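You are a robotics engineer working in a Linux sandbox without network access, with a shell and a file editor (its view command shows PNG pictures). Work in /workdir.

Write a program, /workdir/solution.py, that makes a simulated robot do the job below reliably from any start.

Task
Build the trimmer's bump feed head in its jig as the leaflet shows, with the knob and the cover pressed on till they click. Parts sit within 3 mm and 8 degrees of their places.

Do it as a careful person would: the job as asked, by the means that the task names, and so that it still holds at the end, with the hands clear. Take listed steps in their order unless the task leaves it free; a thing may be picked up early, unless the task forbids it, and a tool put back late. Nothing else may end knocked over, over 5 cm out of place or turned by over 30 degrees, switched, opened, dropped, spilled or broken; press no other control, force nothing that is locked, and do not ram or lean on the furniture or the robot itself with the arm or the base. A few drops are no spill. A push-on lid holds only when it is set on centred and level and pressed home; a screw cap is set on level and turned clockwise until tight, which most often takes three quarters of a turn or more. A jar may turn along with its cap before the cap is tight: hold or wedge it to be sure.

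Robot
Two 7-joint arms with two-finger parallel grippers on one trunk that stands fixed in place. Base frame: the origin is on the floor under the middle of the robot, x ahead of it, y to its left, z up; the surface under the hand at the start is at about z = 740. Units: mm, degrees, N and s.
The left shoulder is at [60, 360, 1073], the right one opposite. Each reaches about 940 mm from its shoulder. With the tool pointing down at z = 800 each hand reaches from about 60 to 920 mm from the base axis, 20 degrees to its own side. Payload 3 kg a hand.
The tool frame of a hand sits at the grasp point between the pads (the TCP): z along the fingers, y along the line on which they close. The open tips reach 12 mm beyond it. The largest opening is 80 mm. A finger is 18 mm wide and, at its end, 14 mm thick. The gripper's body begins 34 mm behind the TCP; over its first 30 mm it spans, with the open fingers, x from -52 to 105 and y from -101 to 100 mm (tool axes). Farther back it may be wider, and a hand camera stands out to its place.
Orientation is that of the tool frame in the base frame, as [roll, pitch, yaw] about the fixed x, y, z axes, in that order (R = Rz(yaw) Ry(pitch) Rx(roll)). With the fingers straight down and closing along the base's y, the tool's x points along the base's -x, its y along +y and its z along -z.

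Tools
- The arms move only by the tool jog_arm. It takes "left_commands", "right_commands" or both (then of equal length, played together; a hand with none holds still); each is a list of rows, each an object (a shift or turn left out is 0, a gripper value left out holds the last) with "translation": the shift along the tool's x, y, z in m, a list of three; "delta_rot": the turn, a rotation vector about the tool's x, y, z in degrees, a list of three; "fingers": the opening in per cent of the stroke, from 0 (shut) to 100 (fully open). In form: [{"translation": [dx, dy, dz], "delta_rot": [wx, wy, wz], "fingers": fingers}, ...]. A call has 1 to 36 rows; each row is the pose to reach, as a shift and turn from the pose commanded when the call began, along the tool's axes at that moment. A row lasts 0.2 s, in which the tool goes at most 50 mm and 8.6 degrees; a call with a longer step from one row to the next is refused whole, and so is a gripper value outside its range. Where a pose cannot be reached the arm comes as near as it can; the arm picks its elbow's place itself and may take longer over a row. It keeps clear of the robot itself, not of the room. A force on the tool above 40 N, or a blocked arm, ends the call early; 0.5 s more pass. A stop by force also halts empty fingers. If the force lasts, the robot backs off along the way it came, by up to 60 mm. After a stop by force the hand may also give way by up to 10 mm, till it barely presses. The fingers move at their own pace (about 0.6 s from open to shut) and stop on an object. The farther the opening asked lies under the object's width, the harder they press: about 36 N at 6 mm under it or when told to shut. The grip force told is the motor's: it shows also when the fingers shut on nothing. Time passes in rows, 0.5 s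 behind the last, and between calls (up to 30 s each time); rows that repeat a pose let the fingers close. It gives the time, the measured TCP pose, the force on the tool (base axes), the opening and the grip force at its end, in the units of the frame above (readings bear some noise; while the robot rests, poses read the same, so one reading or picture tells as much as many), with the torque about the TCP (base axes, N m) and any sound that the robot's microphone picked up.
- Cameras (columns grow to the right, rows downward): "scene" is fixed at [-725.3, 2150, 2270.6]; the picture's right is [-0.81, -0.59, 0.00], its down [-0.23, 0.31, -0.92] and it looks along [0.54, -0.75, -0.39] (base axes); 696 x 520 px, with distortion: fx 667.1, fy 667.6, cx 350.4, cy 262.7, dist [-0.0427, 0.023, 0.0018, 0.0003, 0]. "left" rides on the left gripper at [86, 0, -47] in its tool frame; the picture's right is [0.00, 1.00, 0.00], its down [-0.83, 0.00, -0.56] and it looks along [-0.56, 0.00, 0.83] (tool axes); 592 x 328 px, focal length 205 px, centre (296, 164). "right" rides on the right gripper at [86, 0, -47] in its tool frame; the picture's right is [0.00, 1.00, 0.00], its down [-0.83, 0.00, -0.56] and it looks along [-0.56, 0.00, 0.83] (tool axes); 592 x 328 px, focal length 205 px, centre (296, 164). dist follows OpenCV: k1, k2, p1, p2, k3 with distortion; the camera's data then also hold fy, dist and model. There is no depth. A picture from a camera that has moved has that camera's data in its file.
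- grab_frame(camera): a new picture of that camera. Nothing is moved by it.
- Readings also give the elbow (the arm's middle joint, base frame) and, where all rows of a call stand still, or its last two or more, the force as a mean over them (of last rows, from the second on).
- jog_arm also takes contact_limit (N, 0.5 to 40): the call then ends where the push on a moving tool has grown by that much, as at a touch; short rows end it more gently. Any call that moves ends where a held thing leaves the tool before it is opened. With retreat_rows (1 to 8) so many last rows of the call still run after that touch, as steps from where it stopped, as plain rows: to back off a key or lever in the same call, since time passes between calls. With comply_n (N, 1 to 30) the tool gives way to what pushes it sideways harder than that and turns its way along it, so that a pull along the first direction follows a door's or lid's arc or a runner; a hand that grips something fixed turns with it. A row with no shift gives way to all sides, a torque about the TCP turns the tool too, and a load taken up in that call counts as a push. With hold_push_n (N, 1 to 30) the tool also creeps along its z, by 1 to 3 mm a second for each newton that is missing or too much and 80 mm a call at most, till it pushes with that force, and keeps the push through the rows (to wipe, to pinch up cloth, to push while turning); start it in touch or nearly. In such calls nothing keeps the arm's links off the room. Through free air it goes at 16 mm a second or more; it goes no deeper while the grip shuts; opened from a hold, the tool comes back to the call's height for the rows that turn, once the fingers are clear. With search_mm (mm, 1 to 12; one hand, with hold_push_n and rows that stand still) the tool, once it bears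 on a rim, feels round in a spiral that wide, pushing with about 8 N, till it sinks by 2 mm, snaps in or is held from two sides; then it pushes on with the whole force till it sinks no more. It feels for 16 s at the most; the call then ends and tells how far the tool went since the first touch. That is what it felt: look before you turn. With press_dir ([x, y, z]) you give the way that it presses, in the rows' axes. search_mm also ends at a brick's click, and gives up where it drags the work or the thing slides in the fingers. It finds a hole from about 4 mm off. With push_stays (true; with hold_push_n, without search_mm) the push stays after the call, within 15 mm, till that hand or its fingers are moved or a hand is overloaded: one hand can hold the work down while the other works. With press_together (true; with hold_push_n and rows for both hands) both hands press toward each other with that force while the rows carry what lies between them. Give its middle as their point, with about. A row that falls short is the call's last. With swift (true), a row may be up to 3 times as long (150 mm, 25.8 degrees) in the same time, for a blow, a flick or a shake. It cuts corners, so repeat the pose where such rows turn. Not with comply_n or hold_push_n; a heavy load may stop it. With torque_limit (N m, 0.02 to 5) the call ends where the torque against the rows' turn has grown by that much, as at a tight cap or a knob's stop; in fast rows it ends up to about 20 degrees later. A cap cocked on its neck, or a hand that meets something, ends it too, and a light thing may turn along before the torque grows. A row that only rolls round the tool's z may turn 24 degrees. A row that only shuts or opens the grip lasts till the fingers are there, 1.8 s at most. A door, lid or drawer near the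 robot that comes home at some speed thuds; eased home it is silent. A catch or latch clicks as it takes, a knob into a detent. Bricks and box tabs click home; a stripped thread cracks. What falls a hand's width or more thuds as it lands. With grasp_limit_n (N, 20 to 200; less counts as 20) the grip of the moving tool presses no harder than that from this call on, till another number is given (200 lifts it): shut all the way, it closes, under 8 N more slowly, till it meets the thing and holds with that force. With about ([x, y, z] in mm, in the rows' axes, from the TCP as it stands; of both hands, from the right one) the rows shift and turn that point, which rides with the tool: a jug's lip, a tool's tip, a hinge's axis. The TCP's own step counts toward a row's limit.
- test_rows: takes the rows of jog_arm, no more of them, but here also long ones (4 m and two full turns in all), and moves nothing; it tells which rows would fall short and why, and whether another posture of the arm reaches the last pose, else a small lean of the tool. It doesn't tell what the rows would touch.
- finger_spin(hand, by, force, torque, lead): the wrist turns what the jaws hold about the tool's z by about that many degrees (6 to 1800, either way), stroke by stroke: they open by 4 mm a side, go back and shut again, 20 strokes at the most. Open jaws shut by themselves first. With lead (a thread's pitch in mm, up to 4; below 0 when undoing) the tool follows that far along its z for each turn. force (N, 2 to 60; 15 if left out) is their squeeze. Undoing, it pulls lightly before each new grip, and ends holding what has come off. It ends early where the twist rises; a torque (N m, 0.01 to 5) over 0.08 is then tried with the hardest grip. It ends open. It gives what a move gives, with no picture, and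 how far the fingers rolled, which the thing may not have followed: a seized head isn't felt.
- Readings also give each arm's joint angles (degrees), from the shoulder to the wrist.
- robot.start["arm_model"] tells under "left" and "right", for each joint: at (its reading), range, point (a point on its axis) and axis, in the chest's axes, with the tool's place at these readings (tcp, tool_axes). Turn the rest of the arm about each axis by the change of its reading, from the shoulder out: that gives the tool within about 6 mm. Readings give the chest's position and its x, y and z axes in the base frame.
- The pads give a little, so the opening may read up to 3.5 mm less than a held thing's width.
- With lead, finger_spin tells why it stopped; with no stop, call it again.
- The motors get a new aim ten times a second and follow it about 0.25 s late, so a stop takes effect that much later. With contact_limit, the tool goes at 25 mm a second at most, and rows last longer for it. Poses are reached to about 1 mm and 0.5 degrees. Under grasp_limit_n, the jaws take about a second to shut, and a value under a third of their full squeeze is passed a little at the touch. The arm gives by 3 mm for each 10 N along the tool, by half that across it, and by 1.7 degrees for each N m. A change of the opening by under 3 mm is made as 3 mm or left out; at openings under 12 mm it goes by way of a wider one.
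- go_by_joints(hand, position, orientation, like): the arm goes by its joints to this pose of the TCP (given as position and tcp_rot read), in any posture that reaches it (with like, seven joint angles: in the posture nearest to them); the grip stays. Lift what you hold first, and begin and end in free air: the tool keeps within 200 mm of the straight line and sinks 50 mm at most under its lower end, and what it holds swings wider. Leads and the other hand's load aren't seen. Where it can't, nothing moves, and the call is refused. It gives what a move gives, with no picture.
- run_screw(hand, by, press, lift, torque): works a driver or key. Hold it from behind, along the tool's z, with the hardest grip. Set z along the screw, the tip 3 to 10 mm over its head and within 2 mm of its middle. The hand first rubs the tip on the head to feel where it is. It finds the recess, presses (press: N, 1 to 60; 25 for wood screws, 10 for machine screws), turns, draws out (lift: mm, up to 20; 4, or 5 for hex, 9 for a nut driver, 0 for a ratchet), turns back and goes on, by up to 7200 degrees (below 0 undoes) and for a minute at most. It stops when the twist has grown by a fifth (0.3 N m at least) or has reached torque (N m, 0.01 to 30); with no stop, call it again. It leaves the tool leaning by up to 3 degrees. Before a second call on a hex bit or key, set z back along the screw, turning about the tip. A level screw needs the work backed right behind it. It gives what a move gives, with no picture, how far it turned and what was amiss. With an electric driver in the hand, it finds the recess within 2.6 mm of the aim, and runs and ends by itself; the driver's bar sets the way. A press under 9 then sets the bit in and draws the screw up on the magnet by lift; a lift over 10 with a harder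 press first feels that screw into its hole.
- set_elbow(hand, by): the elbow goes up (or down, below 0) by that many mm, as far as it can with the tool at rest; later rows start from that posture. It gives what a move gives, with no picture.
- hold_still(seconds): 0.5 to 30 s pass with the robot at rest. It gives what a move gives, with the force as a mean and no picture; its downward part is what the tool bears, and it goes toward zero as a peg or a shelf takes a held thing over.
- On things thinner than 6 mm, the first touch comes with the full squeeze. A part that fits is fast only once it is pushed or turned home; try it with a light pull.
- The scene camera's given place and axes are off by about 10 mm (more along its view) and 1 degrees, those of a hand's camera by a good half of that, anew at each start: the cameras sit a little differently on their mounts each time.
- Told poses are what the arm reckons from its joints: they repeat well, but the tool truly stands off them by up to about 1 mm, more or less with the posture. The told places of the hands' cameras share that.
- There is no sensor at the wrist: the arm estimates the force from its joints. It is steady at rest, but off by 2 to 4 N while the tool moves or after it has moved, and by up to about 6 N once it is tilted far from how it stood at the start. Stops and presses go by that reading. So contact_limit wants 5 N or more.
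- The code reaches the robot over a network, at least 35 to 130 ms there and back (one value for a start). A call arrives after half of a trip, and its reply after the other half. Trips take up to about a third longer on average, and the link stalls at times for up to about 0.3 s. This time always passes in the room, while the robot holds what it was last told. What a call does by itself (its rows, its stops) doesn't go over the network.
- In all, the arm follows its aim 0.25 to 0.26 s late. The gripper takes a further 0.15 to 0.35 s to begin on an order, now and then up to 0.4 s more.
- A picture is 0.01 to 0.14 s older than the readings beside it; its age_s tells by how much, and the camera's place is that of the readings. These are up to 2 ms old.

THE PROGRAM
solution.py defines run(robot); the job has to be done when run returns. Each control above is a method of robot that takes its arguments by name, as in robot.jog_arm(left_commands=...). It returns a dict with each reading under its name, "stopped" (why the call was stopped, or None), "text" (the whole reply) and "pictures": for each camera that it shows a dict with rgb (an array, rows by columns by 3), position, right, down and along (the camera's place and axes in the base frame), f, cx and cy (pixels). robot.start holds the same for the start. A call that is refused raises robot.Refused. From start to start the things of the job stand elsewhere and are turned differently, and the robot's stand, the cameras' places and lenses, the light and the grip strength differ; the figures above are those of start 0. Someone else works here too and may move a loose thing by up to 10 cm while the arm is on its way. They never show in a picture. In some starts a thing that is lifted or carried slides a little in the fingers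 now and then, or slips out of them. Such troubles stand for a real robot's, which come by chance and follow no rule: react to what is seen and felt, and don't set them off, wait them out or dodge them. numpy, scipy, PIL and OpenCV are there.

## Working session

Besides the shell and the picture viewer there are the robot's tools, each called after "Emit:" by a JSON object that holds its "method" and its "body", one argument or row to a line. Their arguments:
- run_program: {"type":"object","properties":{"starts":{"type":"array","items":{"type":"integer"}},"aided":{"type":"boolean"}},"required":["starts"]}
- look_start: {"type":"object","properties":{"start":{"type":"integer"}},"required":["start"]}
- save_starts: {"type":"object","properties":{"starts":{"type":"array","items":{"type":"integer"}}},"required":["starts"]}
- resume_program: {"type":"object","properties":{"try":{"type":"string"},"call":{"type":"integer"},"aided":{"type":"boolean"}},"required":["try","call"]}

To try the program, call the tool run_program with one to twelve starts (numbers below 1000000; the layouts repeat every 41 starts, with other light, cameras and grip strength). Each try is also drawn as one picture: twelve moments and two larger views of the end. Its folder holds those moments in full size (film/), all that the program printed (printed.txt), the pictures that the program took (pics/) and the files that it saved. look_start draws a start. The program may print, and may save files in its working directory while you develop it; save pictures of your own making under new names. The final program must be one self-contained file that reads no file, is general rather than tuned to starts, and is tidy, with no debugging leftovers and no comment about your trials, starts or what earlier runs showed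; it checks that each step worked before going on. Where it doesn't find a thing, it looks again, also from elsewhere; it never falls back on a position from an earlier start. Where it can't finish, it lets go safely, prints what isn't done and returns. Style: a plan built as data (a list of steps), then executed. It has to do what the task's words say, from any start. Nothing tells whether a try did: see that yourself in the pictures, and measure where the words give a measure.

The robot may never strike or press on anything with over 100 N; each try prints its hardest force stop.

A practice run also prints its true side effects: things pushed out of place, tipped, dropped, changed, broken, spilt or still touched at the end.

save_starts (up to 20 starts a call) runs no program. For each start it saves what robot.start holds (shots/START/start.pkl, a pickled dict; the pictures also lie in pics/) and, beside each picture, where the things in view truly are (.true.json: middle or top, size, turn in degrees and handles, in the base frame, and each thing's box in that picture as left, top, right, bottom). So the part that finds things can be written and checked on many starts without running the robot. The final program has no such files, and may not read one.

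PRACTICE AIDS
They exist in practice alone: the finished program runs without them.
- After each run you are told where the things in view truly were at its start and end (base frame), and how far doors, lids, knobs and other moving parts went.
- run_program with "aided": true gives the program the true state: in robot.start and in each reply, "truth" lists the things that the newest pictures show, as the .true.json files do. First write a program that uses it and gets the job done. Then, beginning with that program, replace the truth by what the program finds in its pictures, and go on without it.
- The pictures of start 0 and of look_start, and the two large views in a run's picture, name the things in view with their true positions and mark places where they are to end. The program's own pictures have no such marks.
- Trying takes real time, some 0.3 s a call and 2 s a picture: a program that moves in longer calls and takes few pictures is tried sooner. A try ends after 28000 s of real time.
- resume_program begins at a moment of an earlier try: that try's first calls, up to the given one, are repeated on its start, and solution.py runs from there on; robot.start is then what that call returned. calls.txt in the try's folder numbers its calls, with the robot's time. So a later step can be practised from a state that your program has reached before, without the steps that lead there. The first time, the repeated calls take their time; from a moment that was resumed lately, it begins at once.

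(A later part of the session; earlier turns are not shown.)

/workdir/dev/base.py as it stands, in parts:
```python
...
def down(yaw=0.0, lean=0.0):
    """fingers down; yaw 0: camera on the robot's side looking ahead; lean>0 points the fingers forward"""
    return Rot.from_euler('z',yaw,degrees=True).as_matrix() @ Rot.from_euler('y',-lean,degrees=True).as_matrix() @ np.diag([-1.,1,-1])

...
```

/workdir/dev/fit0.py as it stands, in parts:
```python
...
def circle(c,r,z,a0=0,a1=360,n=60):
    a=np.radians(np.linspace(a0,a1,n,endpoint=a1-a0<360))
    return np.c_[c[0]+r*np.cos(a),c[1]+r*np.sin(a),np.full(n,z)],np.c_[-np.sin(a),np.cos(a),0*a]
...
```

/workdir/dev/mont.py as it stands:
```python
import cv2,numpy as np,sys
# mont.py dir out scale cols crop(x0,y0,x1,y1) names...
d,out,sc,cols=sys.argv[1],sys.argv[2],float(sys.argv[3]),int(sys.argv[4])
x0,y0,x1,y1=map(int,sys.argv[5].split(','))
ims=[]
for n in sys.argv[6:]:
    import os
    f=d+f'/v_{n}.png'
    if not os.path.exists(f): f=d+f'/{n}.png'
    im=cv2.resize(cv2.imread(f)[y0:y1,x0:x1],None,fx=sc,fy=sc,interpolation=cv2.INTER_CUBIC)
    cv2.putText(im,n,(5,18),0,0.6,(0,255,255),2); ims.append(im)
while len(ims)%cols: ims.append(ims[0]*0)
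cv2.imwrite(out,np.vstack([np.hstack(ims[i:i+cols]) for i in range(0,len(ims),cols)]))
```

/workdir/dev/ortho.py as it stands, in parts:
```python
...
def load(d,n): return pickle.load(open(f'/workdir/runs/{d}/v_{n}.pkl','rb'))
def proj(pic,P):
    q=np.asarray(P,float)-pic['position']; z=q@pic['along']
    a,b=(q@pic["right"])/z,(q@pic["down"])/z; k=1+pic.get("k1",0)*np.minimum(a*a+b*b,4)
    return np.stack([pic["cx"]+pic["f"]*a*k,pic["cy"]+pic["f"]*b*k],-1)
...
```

```bash
cd /workdir; grep -v "None t" runs/012_start26/printed.txt | sed 's/stopped in row \([0-9]*\) (left hand): the force on the tool changed.*got/STOP/' | cut -c1-260
```

```text
grip 0 gap 12.2 force 28.8 F [1.0, -0.9, 1.2] None 9.3
===  bolt (1, 0, 0)
move left [696.  30. 790.] err [-0.7 -0.7  6. ] [-0.   0.1  0.1] F [0.8, -1.1, 1.2] gap 12.2 STOP t 18.0
   truth arbor bolt [696.0, 29.0, 775.0] -90.0 0 [759.0, 791.0]
   >> ['the left tool went since the first touch: [-2.1, 1.0, -3.1]', 'stopped in row 3 (left hand): it sank and bears again, or is held from two sides; the commanded pose is now the measured one']
   SEARCH -> [-1.4  0.4 -0.2] [1.9, -0.6, 1.5] 24.0
   truth arbor bolt [694.0, 30.0, 772.0] -90.0 1 [755.0, 788.0]
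===  bolt (2, 0, 0)
move left [697.  30. 790.] err [ 0.6  0.3 22.5] [ 0.3 -0.1  0.2] F [1.4, -0.6, 2.2] gap 12.2 STOP t 29.7
   truth arbor bolt [698.0, 30.0, 791.0] -90.0 0 [775.0, 807.0]
   >> ['the left tool went since the first touch: [-3.2, -0.1, -19.5]', 'stopped in row 3 (left hand): it sank and bears again, or is held from two sides; the commanded pose is now the measured one']
   SEARCH -> [-0.4 -0.1 -0.1] [0.3, -1.4, 2.5] 36.5
   truth arbor bolt [694.0, 30.0, 773.0] -90.0 1 [756.0, 789.0]
===  bolt (0, 2, 0)
move left [695.  32. 790.] err [-0.7 -1.   5. ] [-0.2  0.  -0.2] F [1.3, -2.1, 2.3] gap 12.2 STOP t 43.9
   truth arbor bolt [694.0, 31.0, 775.0] -90.0 1 [759.0, 791.0]
===  bolt (-3, 0, 0)
move left [692.  30. 790.] err [-0.3  0.3 21.6] [ 0.4 -0.2 -0.1] F [0.4, -0.9, 1.7] gap 12.2 STOP t 49.1
   truth arbor bolt [692.0, 30.0, 791.0] -90.0 1 [775.0, 807.0]
   >> ['the left tool went since the first touch: [0.7, 1.3, -17.5]', 'stopped in row 3 (left hand): it sank and bears again, or is held from two sides; the commanded pose is now the measured one']
   SEARCH -> [-2.1  1.5  0.8] [1.4, -0.7, 0.9] 58.2
   truth arbor bolt [694.0, 31.0, 775.0] -90.0 3 [759.0, 792.0]
===  bolt (0, 0, 6)
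move left [695.  30. 790.] err [ 0.2 -0.8 19.6] [ 0.   0.1 -0.3] F [0.7, -1.1, 1.4] gap 12.2 STOP t 64.1
   truth arbor bolt [696.0, 29.0, 791.0] -84.0 3 [775.0, 808.0]
   >> ['the left tool went since the first touch: [-1.7, 1.1, -16.8]', 'stopped in row 3 (left hand): it sank and bears again, or is held from two sides; the commanded pose is now the measured one']
   SEARCH -> [-1.2  0.4 -0.1] [-0.5, -2.0, 2.5] 68.6
   truth arbor bolt [694.0, 30.0, 775.0] -84.0 1 [758.0, 791.0]
===  bolt (0, 0, 12)
move left [695.  30. 790.] err [-0.2 -0.1 18.3] [-0.3 -0.3 -0.2] F [1.6, -0.4, 2.8] gap 12.2 STOP t 74.6
   truth arbor bolt [695.0, 30.0, 790.0] -78.0 1 [774.0, 806.0]
   >> ['the left tool went since the first touch: [-0.3, 0.6, -14.6]', 'stopped in row 3 (left hand): it sank and bears again, or is held from two sides; the commanded pose is now the measured one']
   SEARCH -> [-0.9  0.6  0.1] [1.0, -1.0, 1.7] 77.5
   truth arbor bolt [694.0, 31.0, 775.0] -78.0 0 [759.0, 791.0]
===  bolt (0, 0, 0)
   truth arbor bolt [695.0, 30.0, 775.0] -90.0 0 [759.0, 791.0]
grip 24 gap 24.1 force 0.1 F [2.0, -0.9, 2.0] None 86.7
   truth arbor bolt [695.0, 30.0, 771.0] -90.0 0 [755.0, 787.0]
   truth trimmer head housing [694.0, 30.0, 776.0] -90.0 0 [754.0, 798.0]
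grip 0 gap 7.7 force 27.4 F [1.3, -1.1, -0.4] None 95.3
===  eye (1, 0, 0)
move left [696.  74. 800.] err [-0.2  0.  18.3] [ 0.1  0.3 -0.2] F [0.4, -1.7, 1.0] gap 7.7 STOP t 103.4
   truth line eyelet [751.0, -48.0, 763.0] 88.0 0 [754.0, 772.0]
   truth line eyelet [696.0, 74.0, 805.0] -90.0 1 [796.0, 814.0]
   >> ['the left tool went since the first touch: [-0.9, 0.8, -16.1]', 'stopped in row 3 (left hand): it sank and bears again, or is held from two sides; the commanded pose is now the measured one']
   SEARCH -> [ 0.   1.  -0.7] [1.0, -1.3, 1.5] 106.7
   truth line eyelet [751.0, -48.0, 763.0] 88.0 0 [754.0, 772.0]
   truth line eyelet [695.0, 75.0, 789.0] -90.0 0 [780.0, 798.0]
===  eye (2, 0, 0)
move left [697.  74. 800.] err [ 0.5 -0.1 20.4] [-0.1  0.1 -0.1] F [-0.3, 0.3, 0.9] gap 7.7 STOP t 111.2
   truth line eyelet [751.0, -48.0, 763.0] 88.0 0 [754.0, 772.0]
   truth line eyelet [697.0, 74.0, 807.0] -90.0 1 [798.0, 816.0]
   >> ['the left tool went since the first touch: [-2.6, -4.1, -10.2]', 'stopped in row 3 (left hand): it sank and bears again, or is held from two sides; the commanded pose is now the measured one']
   SEARCH -> [ 0.4 -2.9  6.7] [0.4, -0.5, 1.3] 117.5
   truth line eyelet [751.0, -48.0, 763.0] 88.0 0 [754.0, 772.0]
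   truth line eyelet [695.0, 71.0, 797.0] -90.0 1 [787.0, 806.0]
move left [695.4  71.1 800. ] err [ 0.1 -0.1  9.7] [-0.2 -0.3  0.1] F [-0.3, -0.5, 0.4] gap 7.7 STOP t 119.0
   truth line eyelet [751.0, -48.0, 763.0] 88.0 0 [754.0, 772.0]
   truth line eyelet [695.0, 71.0, 797.0] -90.0 1 [787.0, 806.0]
===  eye (0, 1, 0)
   truth line eyelet [751.0, -48.0, 763.0] 88.0 0 [754.0, 772.0]
   truth line eyelet [695.0, 74.0, 789.0] -90.0 1 [780.0, 798.0]
===  eye (0, 2, 0)
   truth line eyelet [751.0, -48.0, 763.0] 88.0 0 [754.0, 772.0]
   truth line eyelet [695.0, 75.0, 789.0] -90.0 0 [780.0, 798.0]
===  eye (-3, -1, 0)
move left [692.  73. 800.] err [ 0.7 -0.1 20.4] [-0.   0.  -0.1] F [1.1, -0.6, 1.4] gap 7.7 STOP t 137.6
   truth line eyelet [751.0, -48.0, 763.0] 88.0 0 [754.0, 772.0]
   truth line eyelet [693.0, 73.0, 807.0] -90.0 0 [798.0, 816.0]
   >> ['the left tool went since the first touch: [1.6, -2.4, -10.2]', 'stopped in row 3 (left hand): it sank and bears again, or is held from two sides; the commanded pose is now the measured one']
   SEARCH -> [-0.4 -3.6  7.2] [2.1, -1.9, 1.9] 144.5
   truth line eyelet [751.0, -48.0, 763.0] 88.0 0 [754.0, 772.0]
   truth line eyelet [694.0, 70.0, 797.0] -90.0 1 [788.0, 806.0]
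move left [694.6  70.4 800. ] err [-0.1 -0.2 10.2] [-0.5 -0.2 -0.2] F [2.1, -1.3, 2.3] gap 7.7 STOP t 146.0
   truth line eyelet [751.0, -48.0, 763.0] 88.0 0 [754.0, 772.0]
   truth line eyelet [694.0, 70.0, 797.0] -90.0 1 [788.0, 806.0]
===  eye (0, 0, 6)
move left [695.  74. 800.] err [-0.1  0.3 19.3] [ 0.1 -0.  -0. ] F [1.5, -0.7, 1.5] gap 7.7 STOP t 151.2
   truth line eyelet [751.0, -48.0, 763.0] 88.0 0 [754.0, 772.0]
   truth line eyelet [695.0, 74.0, 806.0] -84.0 1 [797.0, 815.0]
   >> ['the left tool went since the first touch: [-1.1, 0.4, -17.0]', 'stopped in row 3 (left hand): it sank and bears again, or is held from two sides; the commanded pose is now the measured one']
   SEARCH -> [-1.   0.5 -0.7] [0.5, -1.2, 1.3] 157.0
   truth line eyelet [751.0, -48.0, 763.0] 88.0 0 [754.0, 772.0]
   truth line eyelet [694.0, 74.0, 789.0] -88.0 0 [780.0, 798.0]
===  eye (0, 0, 0)
move left [695.  74. 800.] err [ 0.4  1.5 23.3] [-0.4 -0.3 -0.1] F [1.3, 0.8, 1.8] gap 7.7 STOP t 162.2
   truth line eyelet [753.0, -45.0, 763.0] 89.0 0 [754.0, 772.0]
   truth line eyelet [695.0, 76.0, 810.0] -90.0 2 [801.0, 819.0]
   >> ['the left tool went since the first touch: [-0.2, 4.2, -12.0]', 'stopped in row 3 (left hand): it sank and bears again, or is held from two sides; the commanded pose is now the measured one']
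   SEARCH -> [0.2 6.2 7.9] [1.0, -2.2, 3.5] 167.1
   truth line eyelet [753.0, -45.0, 763.0] 89.0 0 [754.0, 772.0]
   truth line eyelet [695.0, 78.0, 798.0] -92.0 12 [788.0, 808.0]
move left [695.2  80.2 800. ] err [ 1.3  1.6 11.3] [ 3.  -0.9  0.2] F [0.5, -1.7, 5.0] gap 8.3 STOP t 168.9
   truth line eyelet [753.0, -45.0, 763.0] 89.0 0 [754.0, 772.0]
   truth line eyelet [696.0, 81.0, 799.0] -91.0 11 [789.0, 809.0]
grip 18 gap 18.2 force 0.1 F [1.0, -1.7, 0.4] None 170.5
   truth line eyelet [753.0, -45.0, 763.0] 89.0 0 [754.0, 772.0]
   truth line eyelet [694.0, 78.0, 792.0] -92.0 16 [781.0, 803.0]
   truth trimmer head housing [695.0, 32.0, 788.0] -92.0 15 [749.0, 827.0]
grip 0 gap 7.7 force 27.2 F [1.5, -0.7, 0.3] None 178.3
===  eye (0, 0, 0)
move left [695. -14. 800.] err [-0.8 -2.5 10.8] [ 0.1  0.1 -0.1] F [0.6, -1.4, 2.7] gap 7.7 STOP t 185.7
   truth line eyelet [696.0, -17.0, 797.0] 90.0 2 [788.0, 806.0]
   truth line eyelet [695.0, 77.0, 789.0] -89.0 0 [780.0, 798.0]
   >> ['the left tool went since the first touch: [-0.9, -7.9, -2.2]']
   SEARCH -> [ -1.4 -10.7   5.7] [1.0, 0.5, 6.4] 203.1
   truth line eyelet [695.0, -25.0, 794.0] 91.0 1 [785.0, 803.0]
   truth line eyelet [694.0, 73.0, 798.0] -89.0 7 [788.0, 807.0]
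move left [693.6 -24.7 800. ] err [-0.1 -0.2  9.1] [ 0.3 -0.2 -0.3] F [0.6, -0.2, 1.2] gap 7.7 STOP t 204.8
   truth line eyelet [695.0, -25.0, 795.0] 90.0 2 [785.0, 804.0]
   truth line eyelet [694.0, 73.0, 798.0] -89.0 7 [789.0, 808.0]
grip 18 gap 17.6 force 0.1 F [1.7, -1.3, 4.2] None 205.9
   truth line eyelet [697.0, -20.0, 764.0] 88.0 35 [754.0, 773.0]
   truth line eyelet [694.0, 78.0, 789.0] -89.0 0 [780.0, 798.0]
   truth trimmer head housing [695.0, 34.0, 776.0] -89.0 0 [754.0, 798.0]
grip 0 gap 23.6 force 20.8 F [0.1, 0.2, 1.1] None 214.0
===  spring (1.5, 0, 0)
move left [696.5  30.  793. ] err [ 0.2  0.  13.5] [-0.   0.2  0.2] F [1.0, -1.0, 1.0] gap 23.6 STOP t 222.2
   truth bump spring [696.0, 30.0, 793.0] 103.0 1 [780.0, 806.0]
   >> ['the left tool went since the first touch: [-1.3, 4.6, -9.8]', 'stopped in row 3 (left hand): it sank and bears again, or is held from two sides; the commanded pose is now the measured one']
   SEARCH -> [0.6 4.5 0.7] [-0.2, -1.1, 2.5] 230.0
   truth bump spring [695.0, 34.0, 783.0] 103.0 0 [770.0, 796.0]
===  spring (3, 0, 0)
move left [698.  30. 793.] err [ 0.5 -0.9 20.4] [-0.3  0.  -0. ] F [0.0, -1.4, 1.5] gap 23.4 STOP t 235.6
   truth bump spring [698.0, 29.0, 800.0] 104.0 1 [787.0, 813.0]
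   >> ['the left tool went since the first touch: [-4.9, 0.6, -7.2]', 'stopped in row 3 (left hand): it sank and bears again, or is held from two sides; the commanded pose is now the measured one']
   SEARCH -> [-1.3 -0.1 10.2] [1.5, -1.0, 2.9] 242.2
   truth bump spring [693.0, 30.0, 793.0] 104.0 2 [779.0, 807.0]
move left [693.7  29.9 793. ] err [ 0.8 -0.5 13.3] [-0.1 -0.2 -0.1] F [1.5, -0.7, 2.5] gap 23.6 STOP t 243.7
   truth bump spring [694.0, 30.0, 793.0] 104.0 2 [780.0, 806.0]
===  spring (0, 3, 0)
   truth bump spring [695.0, 32.0, 784.0] 104.0 1 [770.0, 797.0]
===  spring (0, 0, 0)
move left [695.  30. 793.] err [ 0.1 -0.2 13.3] [-0.1 -0.1 -0.1] F [1.3, -1.0, 2.0] gap 23.4 STOP t 256.1
   truth bump spring [695.0, 30.0, 793.0] 104.0 2 [780.0, 806.0]
   >> ['the left tool went since the first touch: [0.7, 4.5, -9.6]', 'stopped in row 3 (left hand): it sank and bears again, or is held from two sides; the commanded pose is now the measured one']
   SEARCH -> [1.4 4.  0.6] [0.5, -1.4, 1.9] 263.7
   truth bump spring [696.0, 34.0, 783.0] 104.0 1 [770.0, 797.0]
grip 36 gap 36.4 force 0.0 F [0.8, -0.6, 0.8] None 265.1
   truth bump spring [695.0, 34.0, 783.0] 105.0 0 [770.0, 796.0]
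   truth trimmer head housing [695.0, 34.0, 776.0] -89.0 0 [754.0, 798.0]
grip 0 gap 32.6 force 34.0 F [-0.4, -0.7, 2.7] None 273.4
===  spool (2, 0, 0)
move left [697.  30. 807.] err [ 0.5 -0.2 27.4] [-0. -0.  0.] F [0.0, -0.8, 1.8] gap 32.6 STOP t 281.2
   truth wound line spool [697.0, 30.0, 815.0] 33.0 0 [796.0, 833.0]
   >> ['the left tool went since the first touch: [-2.6, 3.6, -20.6]', 'stopped in row 3 (left hand): it sank and bears again, or is held from two sides; the commanded pose is now the measured one']
   SEARCH -> [-0.2  3.2  3.7] [0.8, -0.2, 0.1] 291.9
   truth wound line spool [695.0, 33.0, 795.0] 34.0 2 [775.0, 815.0]
   truth wound line spool [696.0, 33.0, 792.0] 34.0 1 [772.0, 811.0]
===  spool (0, 3, 0)
move left [695.  33. 807.] err [ 0.7 -0.4  3.8] [ 0.4 -0.1 -0.1] F [1.8, -0.3, 1.8] gap 32.6 STOP t 302.2
   truth wound line spool [695.0, 33.0, 792.0] 34.0 1 [773.0, 811.0]
===  spool (0, 0, 0)
move left [695.  30. 807.] err [ 0.4 -0.7 26.6] [-0.2 -0.   0.4] F [1.2, -0.8, 0.8] gap 32.6 STOP t 308.6
   truth wound line spool [695.0, 30.0, 814.0] 33.0 1 [795.0, 834.0]
   >> ['the left tool went since the first touch: [0.5, 3.2, -20.1]', 'stopped in row 3 (left hand): it sank and bears again, or is held from two sides; the commanded pose is now the measured one']
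   SEARCH -> [1.2 2.8 3.3] [0.8, 0.0, 0.2] 316.0
   truth wound line spool [696.0, 33.0, 795.0] 33.0 1 [775.0, 814.0]
   truth wound line spool [696.0, 32.0, 792.0] 33.0 1 [772.0, 811.0]
grip 50 gap 49.7 force 0.2 F [0.8, 1.1, 0.6] None 319.1
   truth wound line spool [696.0, 32.0, 792.0] 33.0 0 [773.0, 810.0]
   truth trimmer head housing [695.0, 33.0, 776.0] -89.0 0 [754.0, 798.0]
grip 0 gap 42.3 force 34.1 F [1.0, -2.0, -0.7] None 327.3
===  knob (2, 0, 0)
move left [697.  30. 815.] err [-0.1  1.2 15.6] [-0.   0.2  0.3] F [-0.7, -0.9, 1.4] gap 42.3 STOP t 335.6
   truth bump knob [697.0, 31.0, 822.0] 12.0 0 [808.0, 836.0]
   >> ['the left tool went since the first touch: [-0.8, 0.3, -12.0]', 'stopped in row 3 (left hand): it sank and bears again, or is held from two sides; the commanded pose is now the measured one']
   SEARCH -> [1.3 1.4 0.3] [-0.8, -1.0, 1.1] 338.4
   truth bump knob [696.0, 31.0, 810.0] 12.0 0 [796.0, 824.0]
===  knob (0, 3, 0)
move left [695.  33. 815.] err [0.1 0.  3.4] [-0.1 -0.2  0.2] F [0.9, 0.1, 1.7] gap 42.3 STOP t 346.8
   truth bump knob [695.0, 33.0, 810.0] 12.0 0 [796.0, 823.0]
===  knob (0, 0, 0)
move left [695.  30. 815.] err [ 0.7  0.2 17.1] [0.1 0.2 0.2] F [0.3, -1.2, 2.2] gap 42.1 STOP t 353.9
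   truth bump knob [696.0, 30.0, 824.0] 12.0 0 [810.0, 837.0]
   >> ['the left tool went since the first touch: [-0.7, 1.2, -13.6]', 'stopped in row 3 (left hand): it sank and bears again, or is held from two sides; the commanded pose is now the measured one']
   SEARCH -> [-0.1  1.4  0.4] [-1.0, -0.9, 1.9] 358.2
   truth bump knob [695.0, 31.0, 810.0] 13.0 0 [796.0, 824.0]
grip 60 gap 60.3 force 0.1 F [-0.8, -1.0, 0.8] None 359.6
   truth bump knob [695.0, 31.0, 810.0] 13.0 0 [796.0, 823.0]
   truth trimmer head housing [695.0, 33.0, 776.0] -89.0 0 [754.0, 798.0]
```

```bash
cd /workdir; python3 - <<'EOF'
import cv2,numpy as np,pickle
ims=[]
for s in (4,20,34,2,15,21,19,16):
    st=pickle.load(open(f'shots/{s}/start.pkl','rb'))
    row=[]
    for h in ('left','right'):
        im=np.ascontiguousarray(st['pictures'][h]['rgb'][:,:,::-1]); im=cv2.resize(im,None,fx=.8,fy=.8)
        cv2.putText(im,f"{s} {h} {np.round(st[h+'_position'])}",(5,15),0,0.5,(0,255,255),1); row.append(im)
    ims.append(np.hstack(row))
cv2.imwrite('/tmp/m.png',np.vstack([np.hstack(ims[i:i+2]) for i in range(0,8,2)]))
P=[]
for s in range(43):
    st=pickle.load(open(f'shots/{s}/start.pkl','rb'))
    P.append(np.r_[st['left_position'],st['right_position'],st['left_tcp_rot'],st['chest position']])
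P=np.array(P);np.set_printoptions(suppress=True,linewidth=200);print(P.min(0),P.max(0),sep='\n')
print(st['arm_model']['right']); print(st.keys()); print(st['pictures']['left'].keys())
EOF
```

```text
[ 446.2  106.1 1004.6  448.6 -360.4 1004.6 -180.    -0.2 -180.    -0.2   -0.3 1072.8]
[ 681.8  339.4 1107.3  648.9 -106.1 1113.5  180.     0.1  180.     0.2    0.2 1073.2]
{'at': [18.25, -9.83, 5.65, 135.73, 1.18, 54.05, 23.06], 'range': [[-164.0, 164.0], [-99.0, 99.0], [-164.0, 164.0], [6.0, 174.0], [-164.0, 164.0], [-33.0, 179.0], [-209.0, 119.0]], 'point': [[60.0, -360.0, 0.0], [60.0, -360.0, 0.0], [8.8, -376.9, 311.4], [83.1, -343.9, 325.4], [412.9, -201.2, 166.8], [412.9, -201.2, 166.8], [493.8, -166.7, 59.8]], 'axis': [[0.0, 0.0, 1.0], [-0.3131, 0.9497, 0.0], [-0.1621, -0.0535, 0.9853], [-0.4037, 0.9148, -0.0168], [0.7447, 0.3178, -0.5869], [-0.3926, 0.9197, -0.0001], [0.0002, 0.0, -1.0]], 'slides': [False, False, False, False, False, False, False], 'tcp': [493.8, -166.7, -40.2], 'tool_axes': [[-1.0, -0.0009, -0.0002], [-0.0009, 1.0, 0.0], [0.0002, 0.0, -1.0]]}
dict_keys(['stopped', 'text', 't', 'left_position', 'left_tcp_rot', 'left_force', 'left_ft_torque', 'left_finger_gap', 'left_finger_force', 'left_joint angles', 'left_elbow', 'right_position', 'right_tcp_rot', 'right_force', 'right_ft_torque', 'right_finger_gap', 'right_finger_force', 'right_joint angles', 'right_elbow', 'chest position', 'chest axes', 'pictures', 'arm_model'])
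dict_keys(['position', 'right', 'down', 'along', 'f', 'cx', 'cy', 'age_s', 'rgb'])
```

View /tmp/m.png

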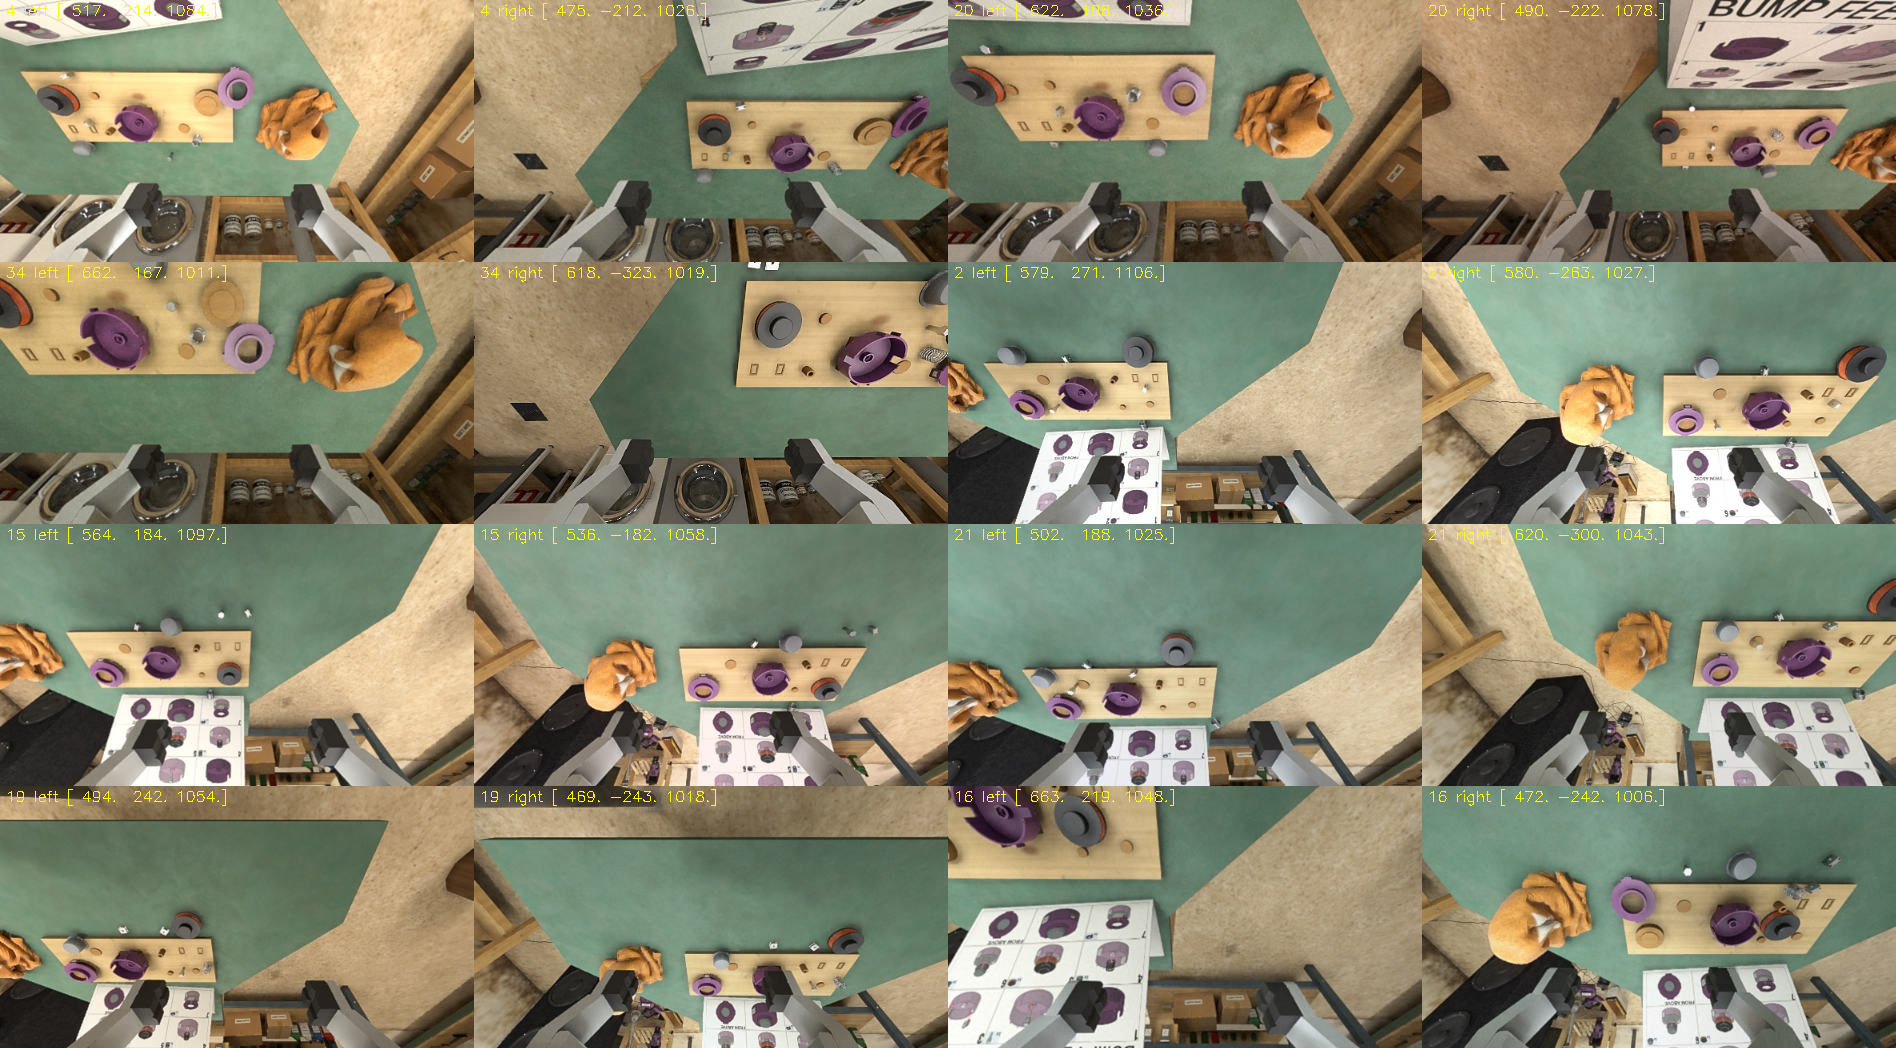

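```bash
mkdir -p /workdir/src; cd /workdir; python3 - <<'EOF'
import sys; sys.path.insert(0,'dev')
from ortho import *
import json
# leaflet geometry: overlay a guessed sheet on start pictures with known truth
from scipy.spatial.transform import Rotation as Rot
ims=[]
for s,h in ((16,'left'),(4,'right'),(27,'left'),(40,'right'),(12,'left'),(23,'right')):
    st=pickle.load(open(f'shots/{s}/start.pkl','rb')); pic=st['pictures'][h]
    L=None
    for c in ('left','right','scene'):
        for t in json.load(open(f'shots/{s}/pics/000_{c}.true.json'))['things']:
            if 'leaflet' in t['name']: L=t
    print(s,L)
    R=Rot.from_euler('z',L['yaw']+90,degrees=True).as_matrix(); c=np.array(L['centre'][:2]+[740])
    im=cv2.resize(np.ascontiguousarray(pic['rgb'][:,:,::-1]),None,fx=1.5,fy=1.5)
    P=np.array([[-96.5,-210,0],[-96.5,210,0],[38,210,265],[38,-210,265]])@R.T+c
    for a,b in zip(P,np.roll(P,1,0)):
        for u in proj(pic,a+np.linspace(0,1,40)[:,None]*(b-a)): cv2.circle(im,tuple(int(v) for v in np.clip(u*1.5,-5000,5000)),1,(0,0,255),-1)
    ims.append(im)
cv2.imwrite('/tmp/m.png',np.vstack([np.hstack(ims[i:i+2]) for i in range(0,6,2)]))
EOF
```

```text
16 {'name': 'bump feed head leaflet', 'centre': [878.0, -58.0, 873.0], 'size': [420.0, 193.0, 265.0], 'yaw': -86.0, 'tilt': 0, 'foot_top_z': [740.0, 1005.0], 'box': [151, 201, 333, 391]}
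4 {'name': 'bump feed head leaflet', 'centre': [362.0, -29.0, 873.0], 'size': [420.0, 193.0, 265.0], 'yaw': 97.0, 'tilt': 0, 'foot_top_z': [740.0, 1005.0], 'box': [138, 214, 319, 398]}
27 {'name': 'bump feed head leaflet', 'centre': [939.0, 53.0, 873.0], 'size': [420.0, 193.0, 265.0], 'yaw': -91.0, 'tilt': 0, 'foot_top_z': [740.0, 1005.0], 'box': [168, 183, 365, 392]}
40 {'name': 'bump feed head leaflet', 'centre': [949.0, -14.0, 873.0], 'size': [420.0, 193.0, 265.0], 'yaw': -90.0, 'tilt': 0, 'foot_top_z': [740.0, 1005.0], 'box': [301, 253, 380, 333]}
12 {'name': 'bump feed head leaflet', 'centre': [892.0, -50.0, 873.0], 'size': [420.0, 193.0, 265.0], 'yaw': -93.0, 'tilt': 0, 'foot_top_z': [740.0, 1005.0], 'box': [296, 244, 396, 354]}
23 {'name': 'bump feed head leaflet', 'centre': [871.0, -61.0, 873.0], 'size': [420.0, 193.0, 265.0], 'yaw': -92.0, 'tilt': 0, 'foot_top_z': [740.0, 1005.0], 'box': [297, 260, 400, 366]}
```

View /tmp/m.png

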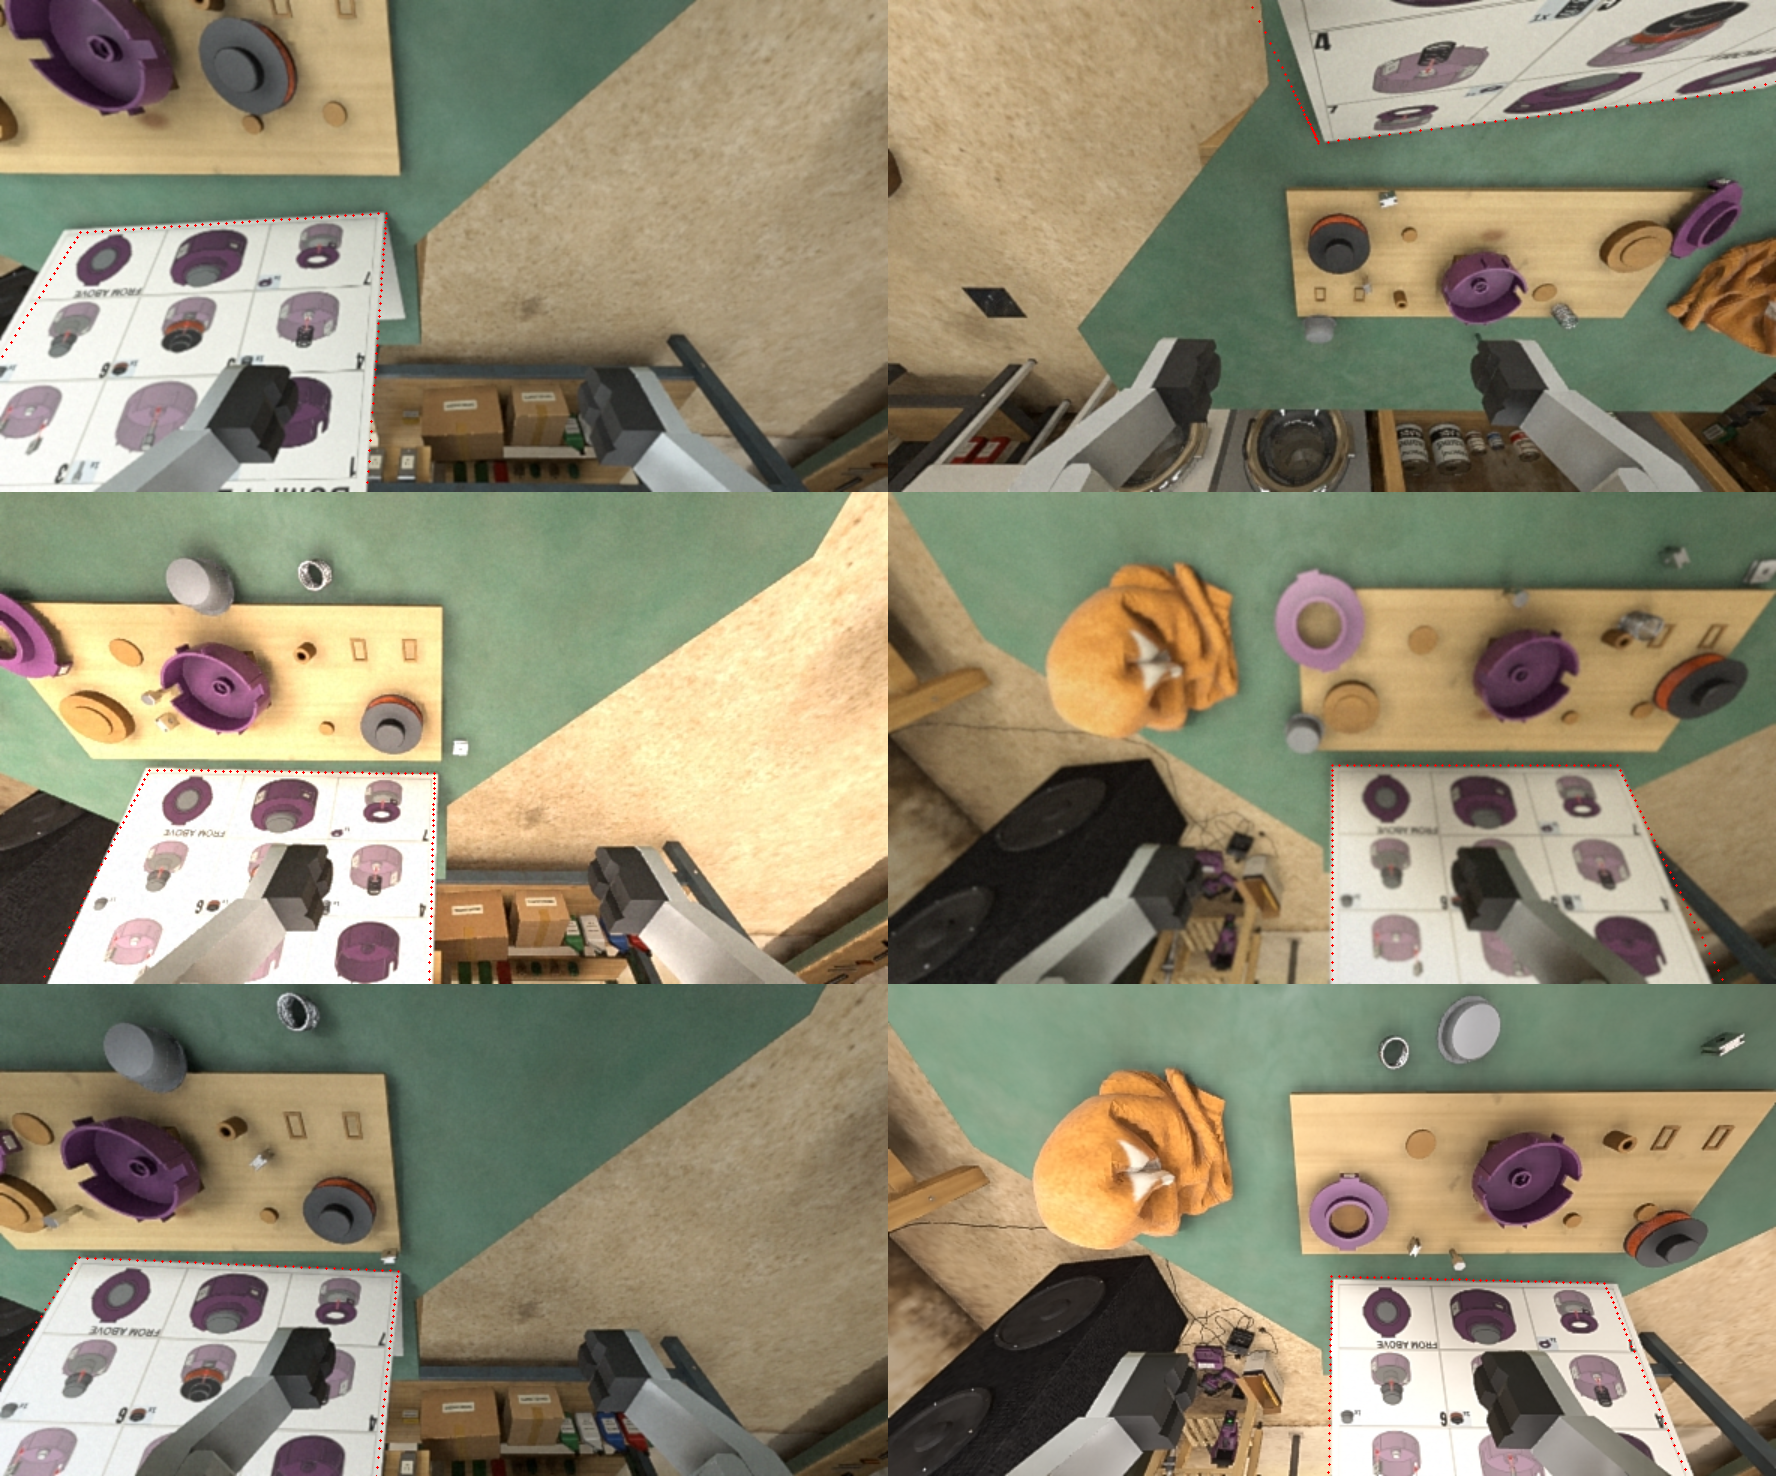

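```bash
cd /workdir/src; cat > a_geometry.py <<'EOF'
"""Builds the trimmer's bump feed head in its jig, in the order of the leaflet.

Lengths are in mm, angles in degrees, poses are 4 x 4 matrices in the base frame.
"""
import itertools
from dataclasses import dataclass, field

import cv2
import numpy as np
from scipy import ndimage
from scipy.optimize import least_squares
from scipy.spatial.transform import Rotation

TABLE = 740.0
SIDES = ("left", "right")


class Trouble(Exception):
    """Something did not work this time."""


# ---------------------------------------------------------------- geometry

def shift(x=0.0, y=0.0, z=0.0):
    pose = np.eye(4)
    pose[:3, 3] = x, y, z
    return pose


def turn(axes, *angles):
    pose = np.eye(4)
    pose[:3, :3] = Rotation.from_euler(axes, [angles], degrees=True).as_matrix()[0]
    return pose


def nudge(pose, by):
    """The pose shifted by by[:3] and turned about its own origin by by[3:], in base axes."""
    moved = pose.copy()
    moved[:3, :3] = Rotation.from_rotvec(by[3:6], degrees=True).as_matrix() @ pose[:3, :3]
    moved[:3, 3] += by[:3]
    return moved


def apply(pose, points):
    """Points carried by one pose or by a stack of poses."""
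    return points @ np.swapaxes(pose[..., :3, :3], -1, -2) + pose[..., None, :3, 3]


def fingers_down(yaw=0.0, lean=0.0):
    """The tool's turn; at yaw 0 its camera looks ahead, and a lean points the fingers ahead."""
    return turn("yz", 180 - lean, yaw)


def heading(pose):
    return np.degrees(np.arctan2(pose[1, 0], pose[0, 0]))


def tilt(pose):
    return np.degrees(np.arccos(np.clip(pose[2, 2], -1, 1)))


def grid(*axes):
    return np.array(list(itertools.product(*axes)), float)


def span(reach, step):
    count = int(round(reach / step))
    return np.arange(-count, count + 1) * float(step)


def unit(vectors):
    return vectors / (np.linalg.norm(vectors, axis=-1, keepdims=True) + 1e-9)


def inv(pose):
    return np.linalg.inv(pose)


class Solid:
    """A box (size: its half widths), or a cylinder or hexagon (size: its radius), from z0 to z1."""

    def __init__(self, kind, size, z0, z1, at=np.eye(4), bore=0.0):
        self.kind, self.size, self.bore = kind, size, bore
        self.half = (z1 - z0) / 2
        self.pose = at @ shift(z=z0 + self.half)
        self.extent = np.array([*size, self.half] if kind == "box" else [size, size, self.half])

    def moved(self, pose):
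        return Solid(self.kind, self.size, -self.half, self.half, pose @ self.pose, self.bore)

    def distance(self, points):
        """Signed distance from the surface."""
        x, y, z = np.moveaxis(np.abs((points - self.pose[:3, 3]) @ self.pose[:3, :3]), -1, 0)
        if self.kind == "box":
            x, y = x - self.size[0], y - self.size[1]
            side = np.where((x > 0) & (y > 0), np.hypot(x, y), np.maximum(x, y))
        elif self.kind == "hexagon":
            side = np.maximum(y, 0.866 * x + 0.5 * y) - 0.866 * self.size
        else:
            radius = np.hypot(x, y)
            side = np.maximum(radius - self.size, self.bore - radius if self.bore else -np.inf)
        z = z - self.half
        return np.where((side > 0) & (z > 0), np.hypot(side, z), np.maximum(side, z))

    def edges(self, step, eye=None):
        """Points along the edges and the edges' directions; for an eye, a cylinder's outline too."""
        up, lines, uprights = np.array([0, 0, self.half]), [], []
        if self.kind == "round":
            for radius in filter(None, (self.size, self.bore)):
                angle = np.linspace(0, 2 * np.pi, max(8, int(6.3 * radius / step)), endpoint=False)
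                ring = np.c_[np.cos(angle), np.sin(angle), 0 * angle]
                lines += [(radius * ring + end, np.cross([0, 0, 1], ring)) for end in (up, -up)]
            if eye is not None:
                x, y, _ = (eye - self.pose[:3, 3]) @ self.pose[:3, :3]
                if np.hypot(x, y) > self.size:
                    angle = np.arctan2(y, x) + np.arccos(self.size / np.hypot(x, y)) * np.array([1, -1])
                    uprights = self.size * np.c_[np.cos(angle), np.sin(angle), 0 * angle]
        else:
            angle = np.radians(np.arange(0, 360, 60))
            uprights = (self.extent * [(1, 1, 0), (-1, 1, 0), (-1, -1, 0), (1, -1, 0)] if self.kind == "box"
                        else self.size * np.c_[np.cos(angle), np.sin(angle), 0 * angle])
            for a, b in zip(uprights, np.roll(uprights, 1, 0)):
                lines += [segment(a + end, b + end, step) for end in (up, -up)]
        lines += [segment(foot - up, foot + up, step) for foot in uprights]
        points, directions = join(lines)
        return apply(self.pose, points), directions @ self.pose[:3, :3].T


def segment(a, b, step):
    count = int(round(np.linalg.norm(b - a) / step))
    return a + (np.arange(count)[:, None] + 0.5) / max(count, 1) * (b - a), np.tile(unit(b - a), (count, 1))


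def join(lines):
    return np.vstack([line[0] for line in lines]), np.vstack([line[1] for line in lines])


def placed(solids, pose):
    return [solid.moved(pose) for solid in solids]


def distance(solids, points, within=60.0):
    """Each point's distance from the nearest solid, told exactly up to `within`."""
    nearest = np.full(points.shape[:-1], within)
    if points.size:
        flat = points.reshape(-1, 3)
        low, high = flat.min(0) - within, flat.max(0) + within
        for solid in solids:
            reach = np.abs(solid.pose[:3, :3]) @ solid.extent
            if np.all(solid.pose[:3, 3] + reach > low) and np.all(solid.pose[:3, 3] - reach < high):
                nearest = np.minimum(nearest, solid.distance(points))
    return nearest
EOF
python3 - <<'EOF'
import sys; sys.path.insert(0,'/workdir/src'); sys.path.insert(0,'/workdir/dev')
from a_geometry import *
from base import down
print(np.abs(fingers_down(30,20)[:3,:3]-down(30,20)).max(), turn('z',30))
EOF
cd /workdir; python3 dev/mont.py runs/007_start0 /tmp/m.png 1 3 0,0,592,328 h0 h1 h2 h3 h4 h5 h6 h7 h8 own0 own10 own25
```

```text
1.6653345369377348e-16 [[ 0.8660254 -0.5        0.         0.       ]
 [ 0.5        0.8660254  0.         0.       ]
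 [ 0.         0.         1.         0.       ]
 [ 0.         0.         0.         1.       ]]
```

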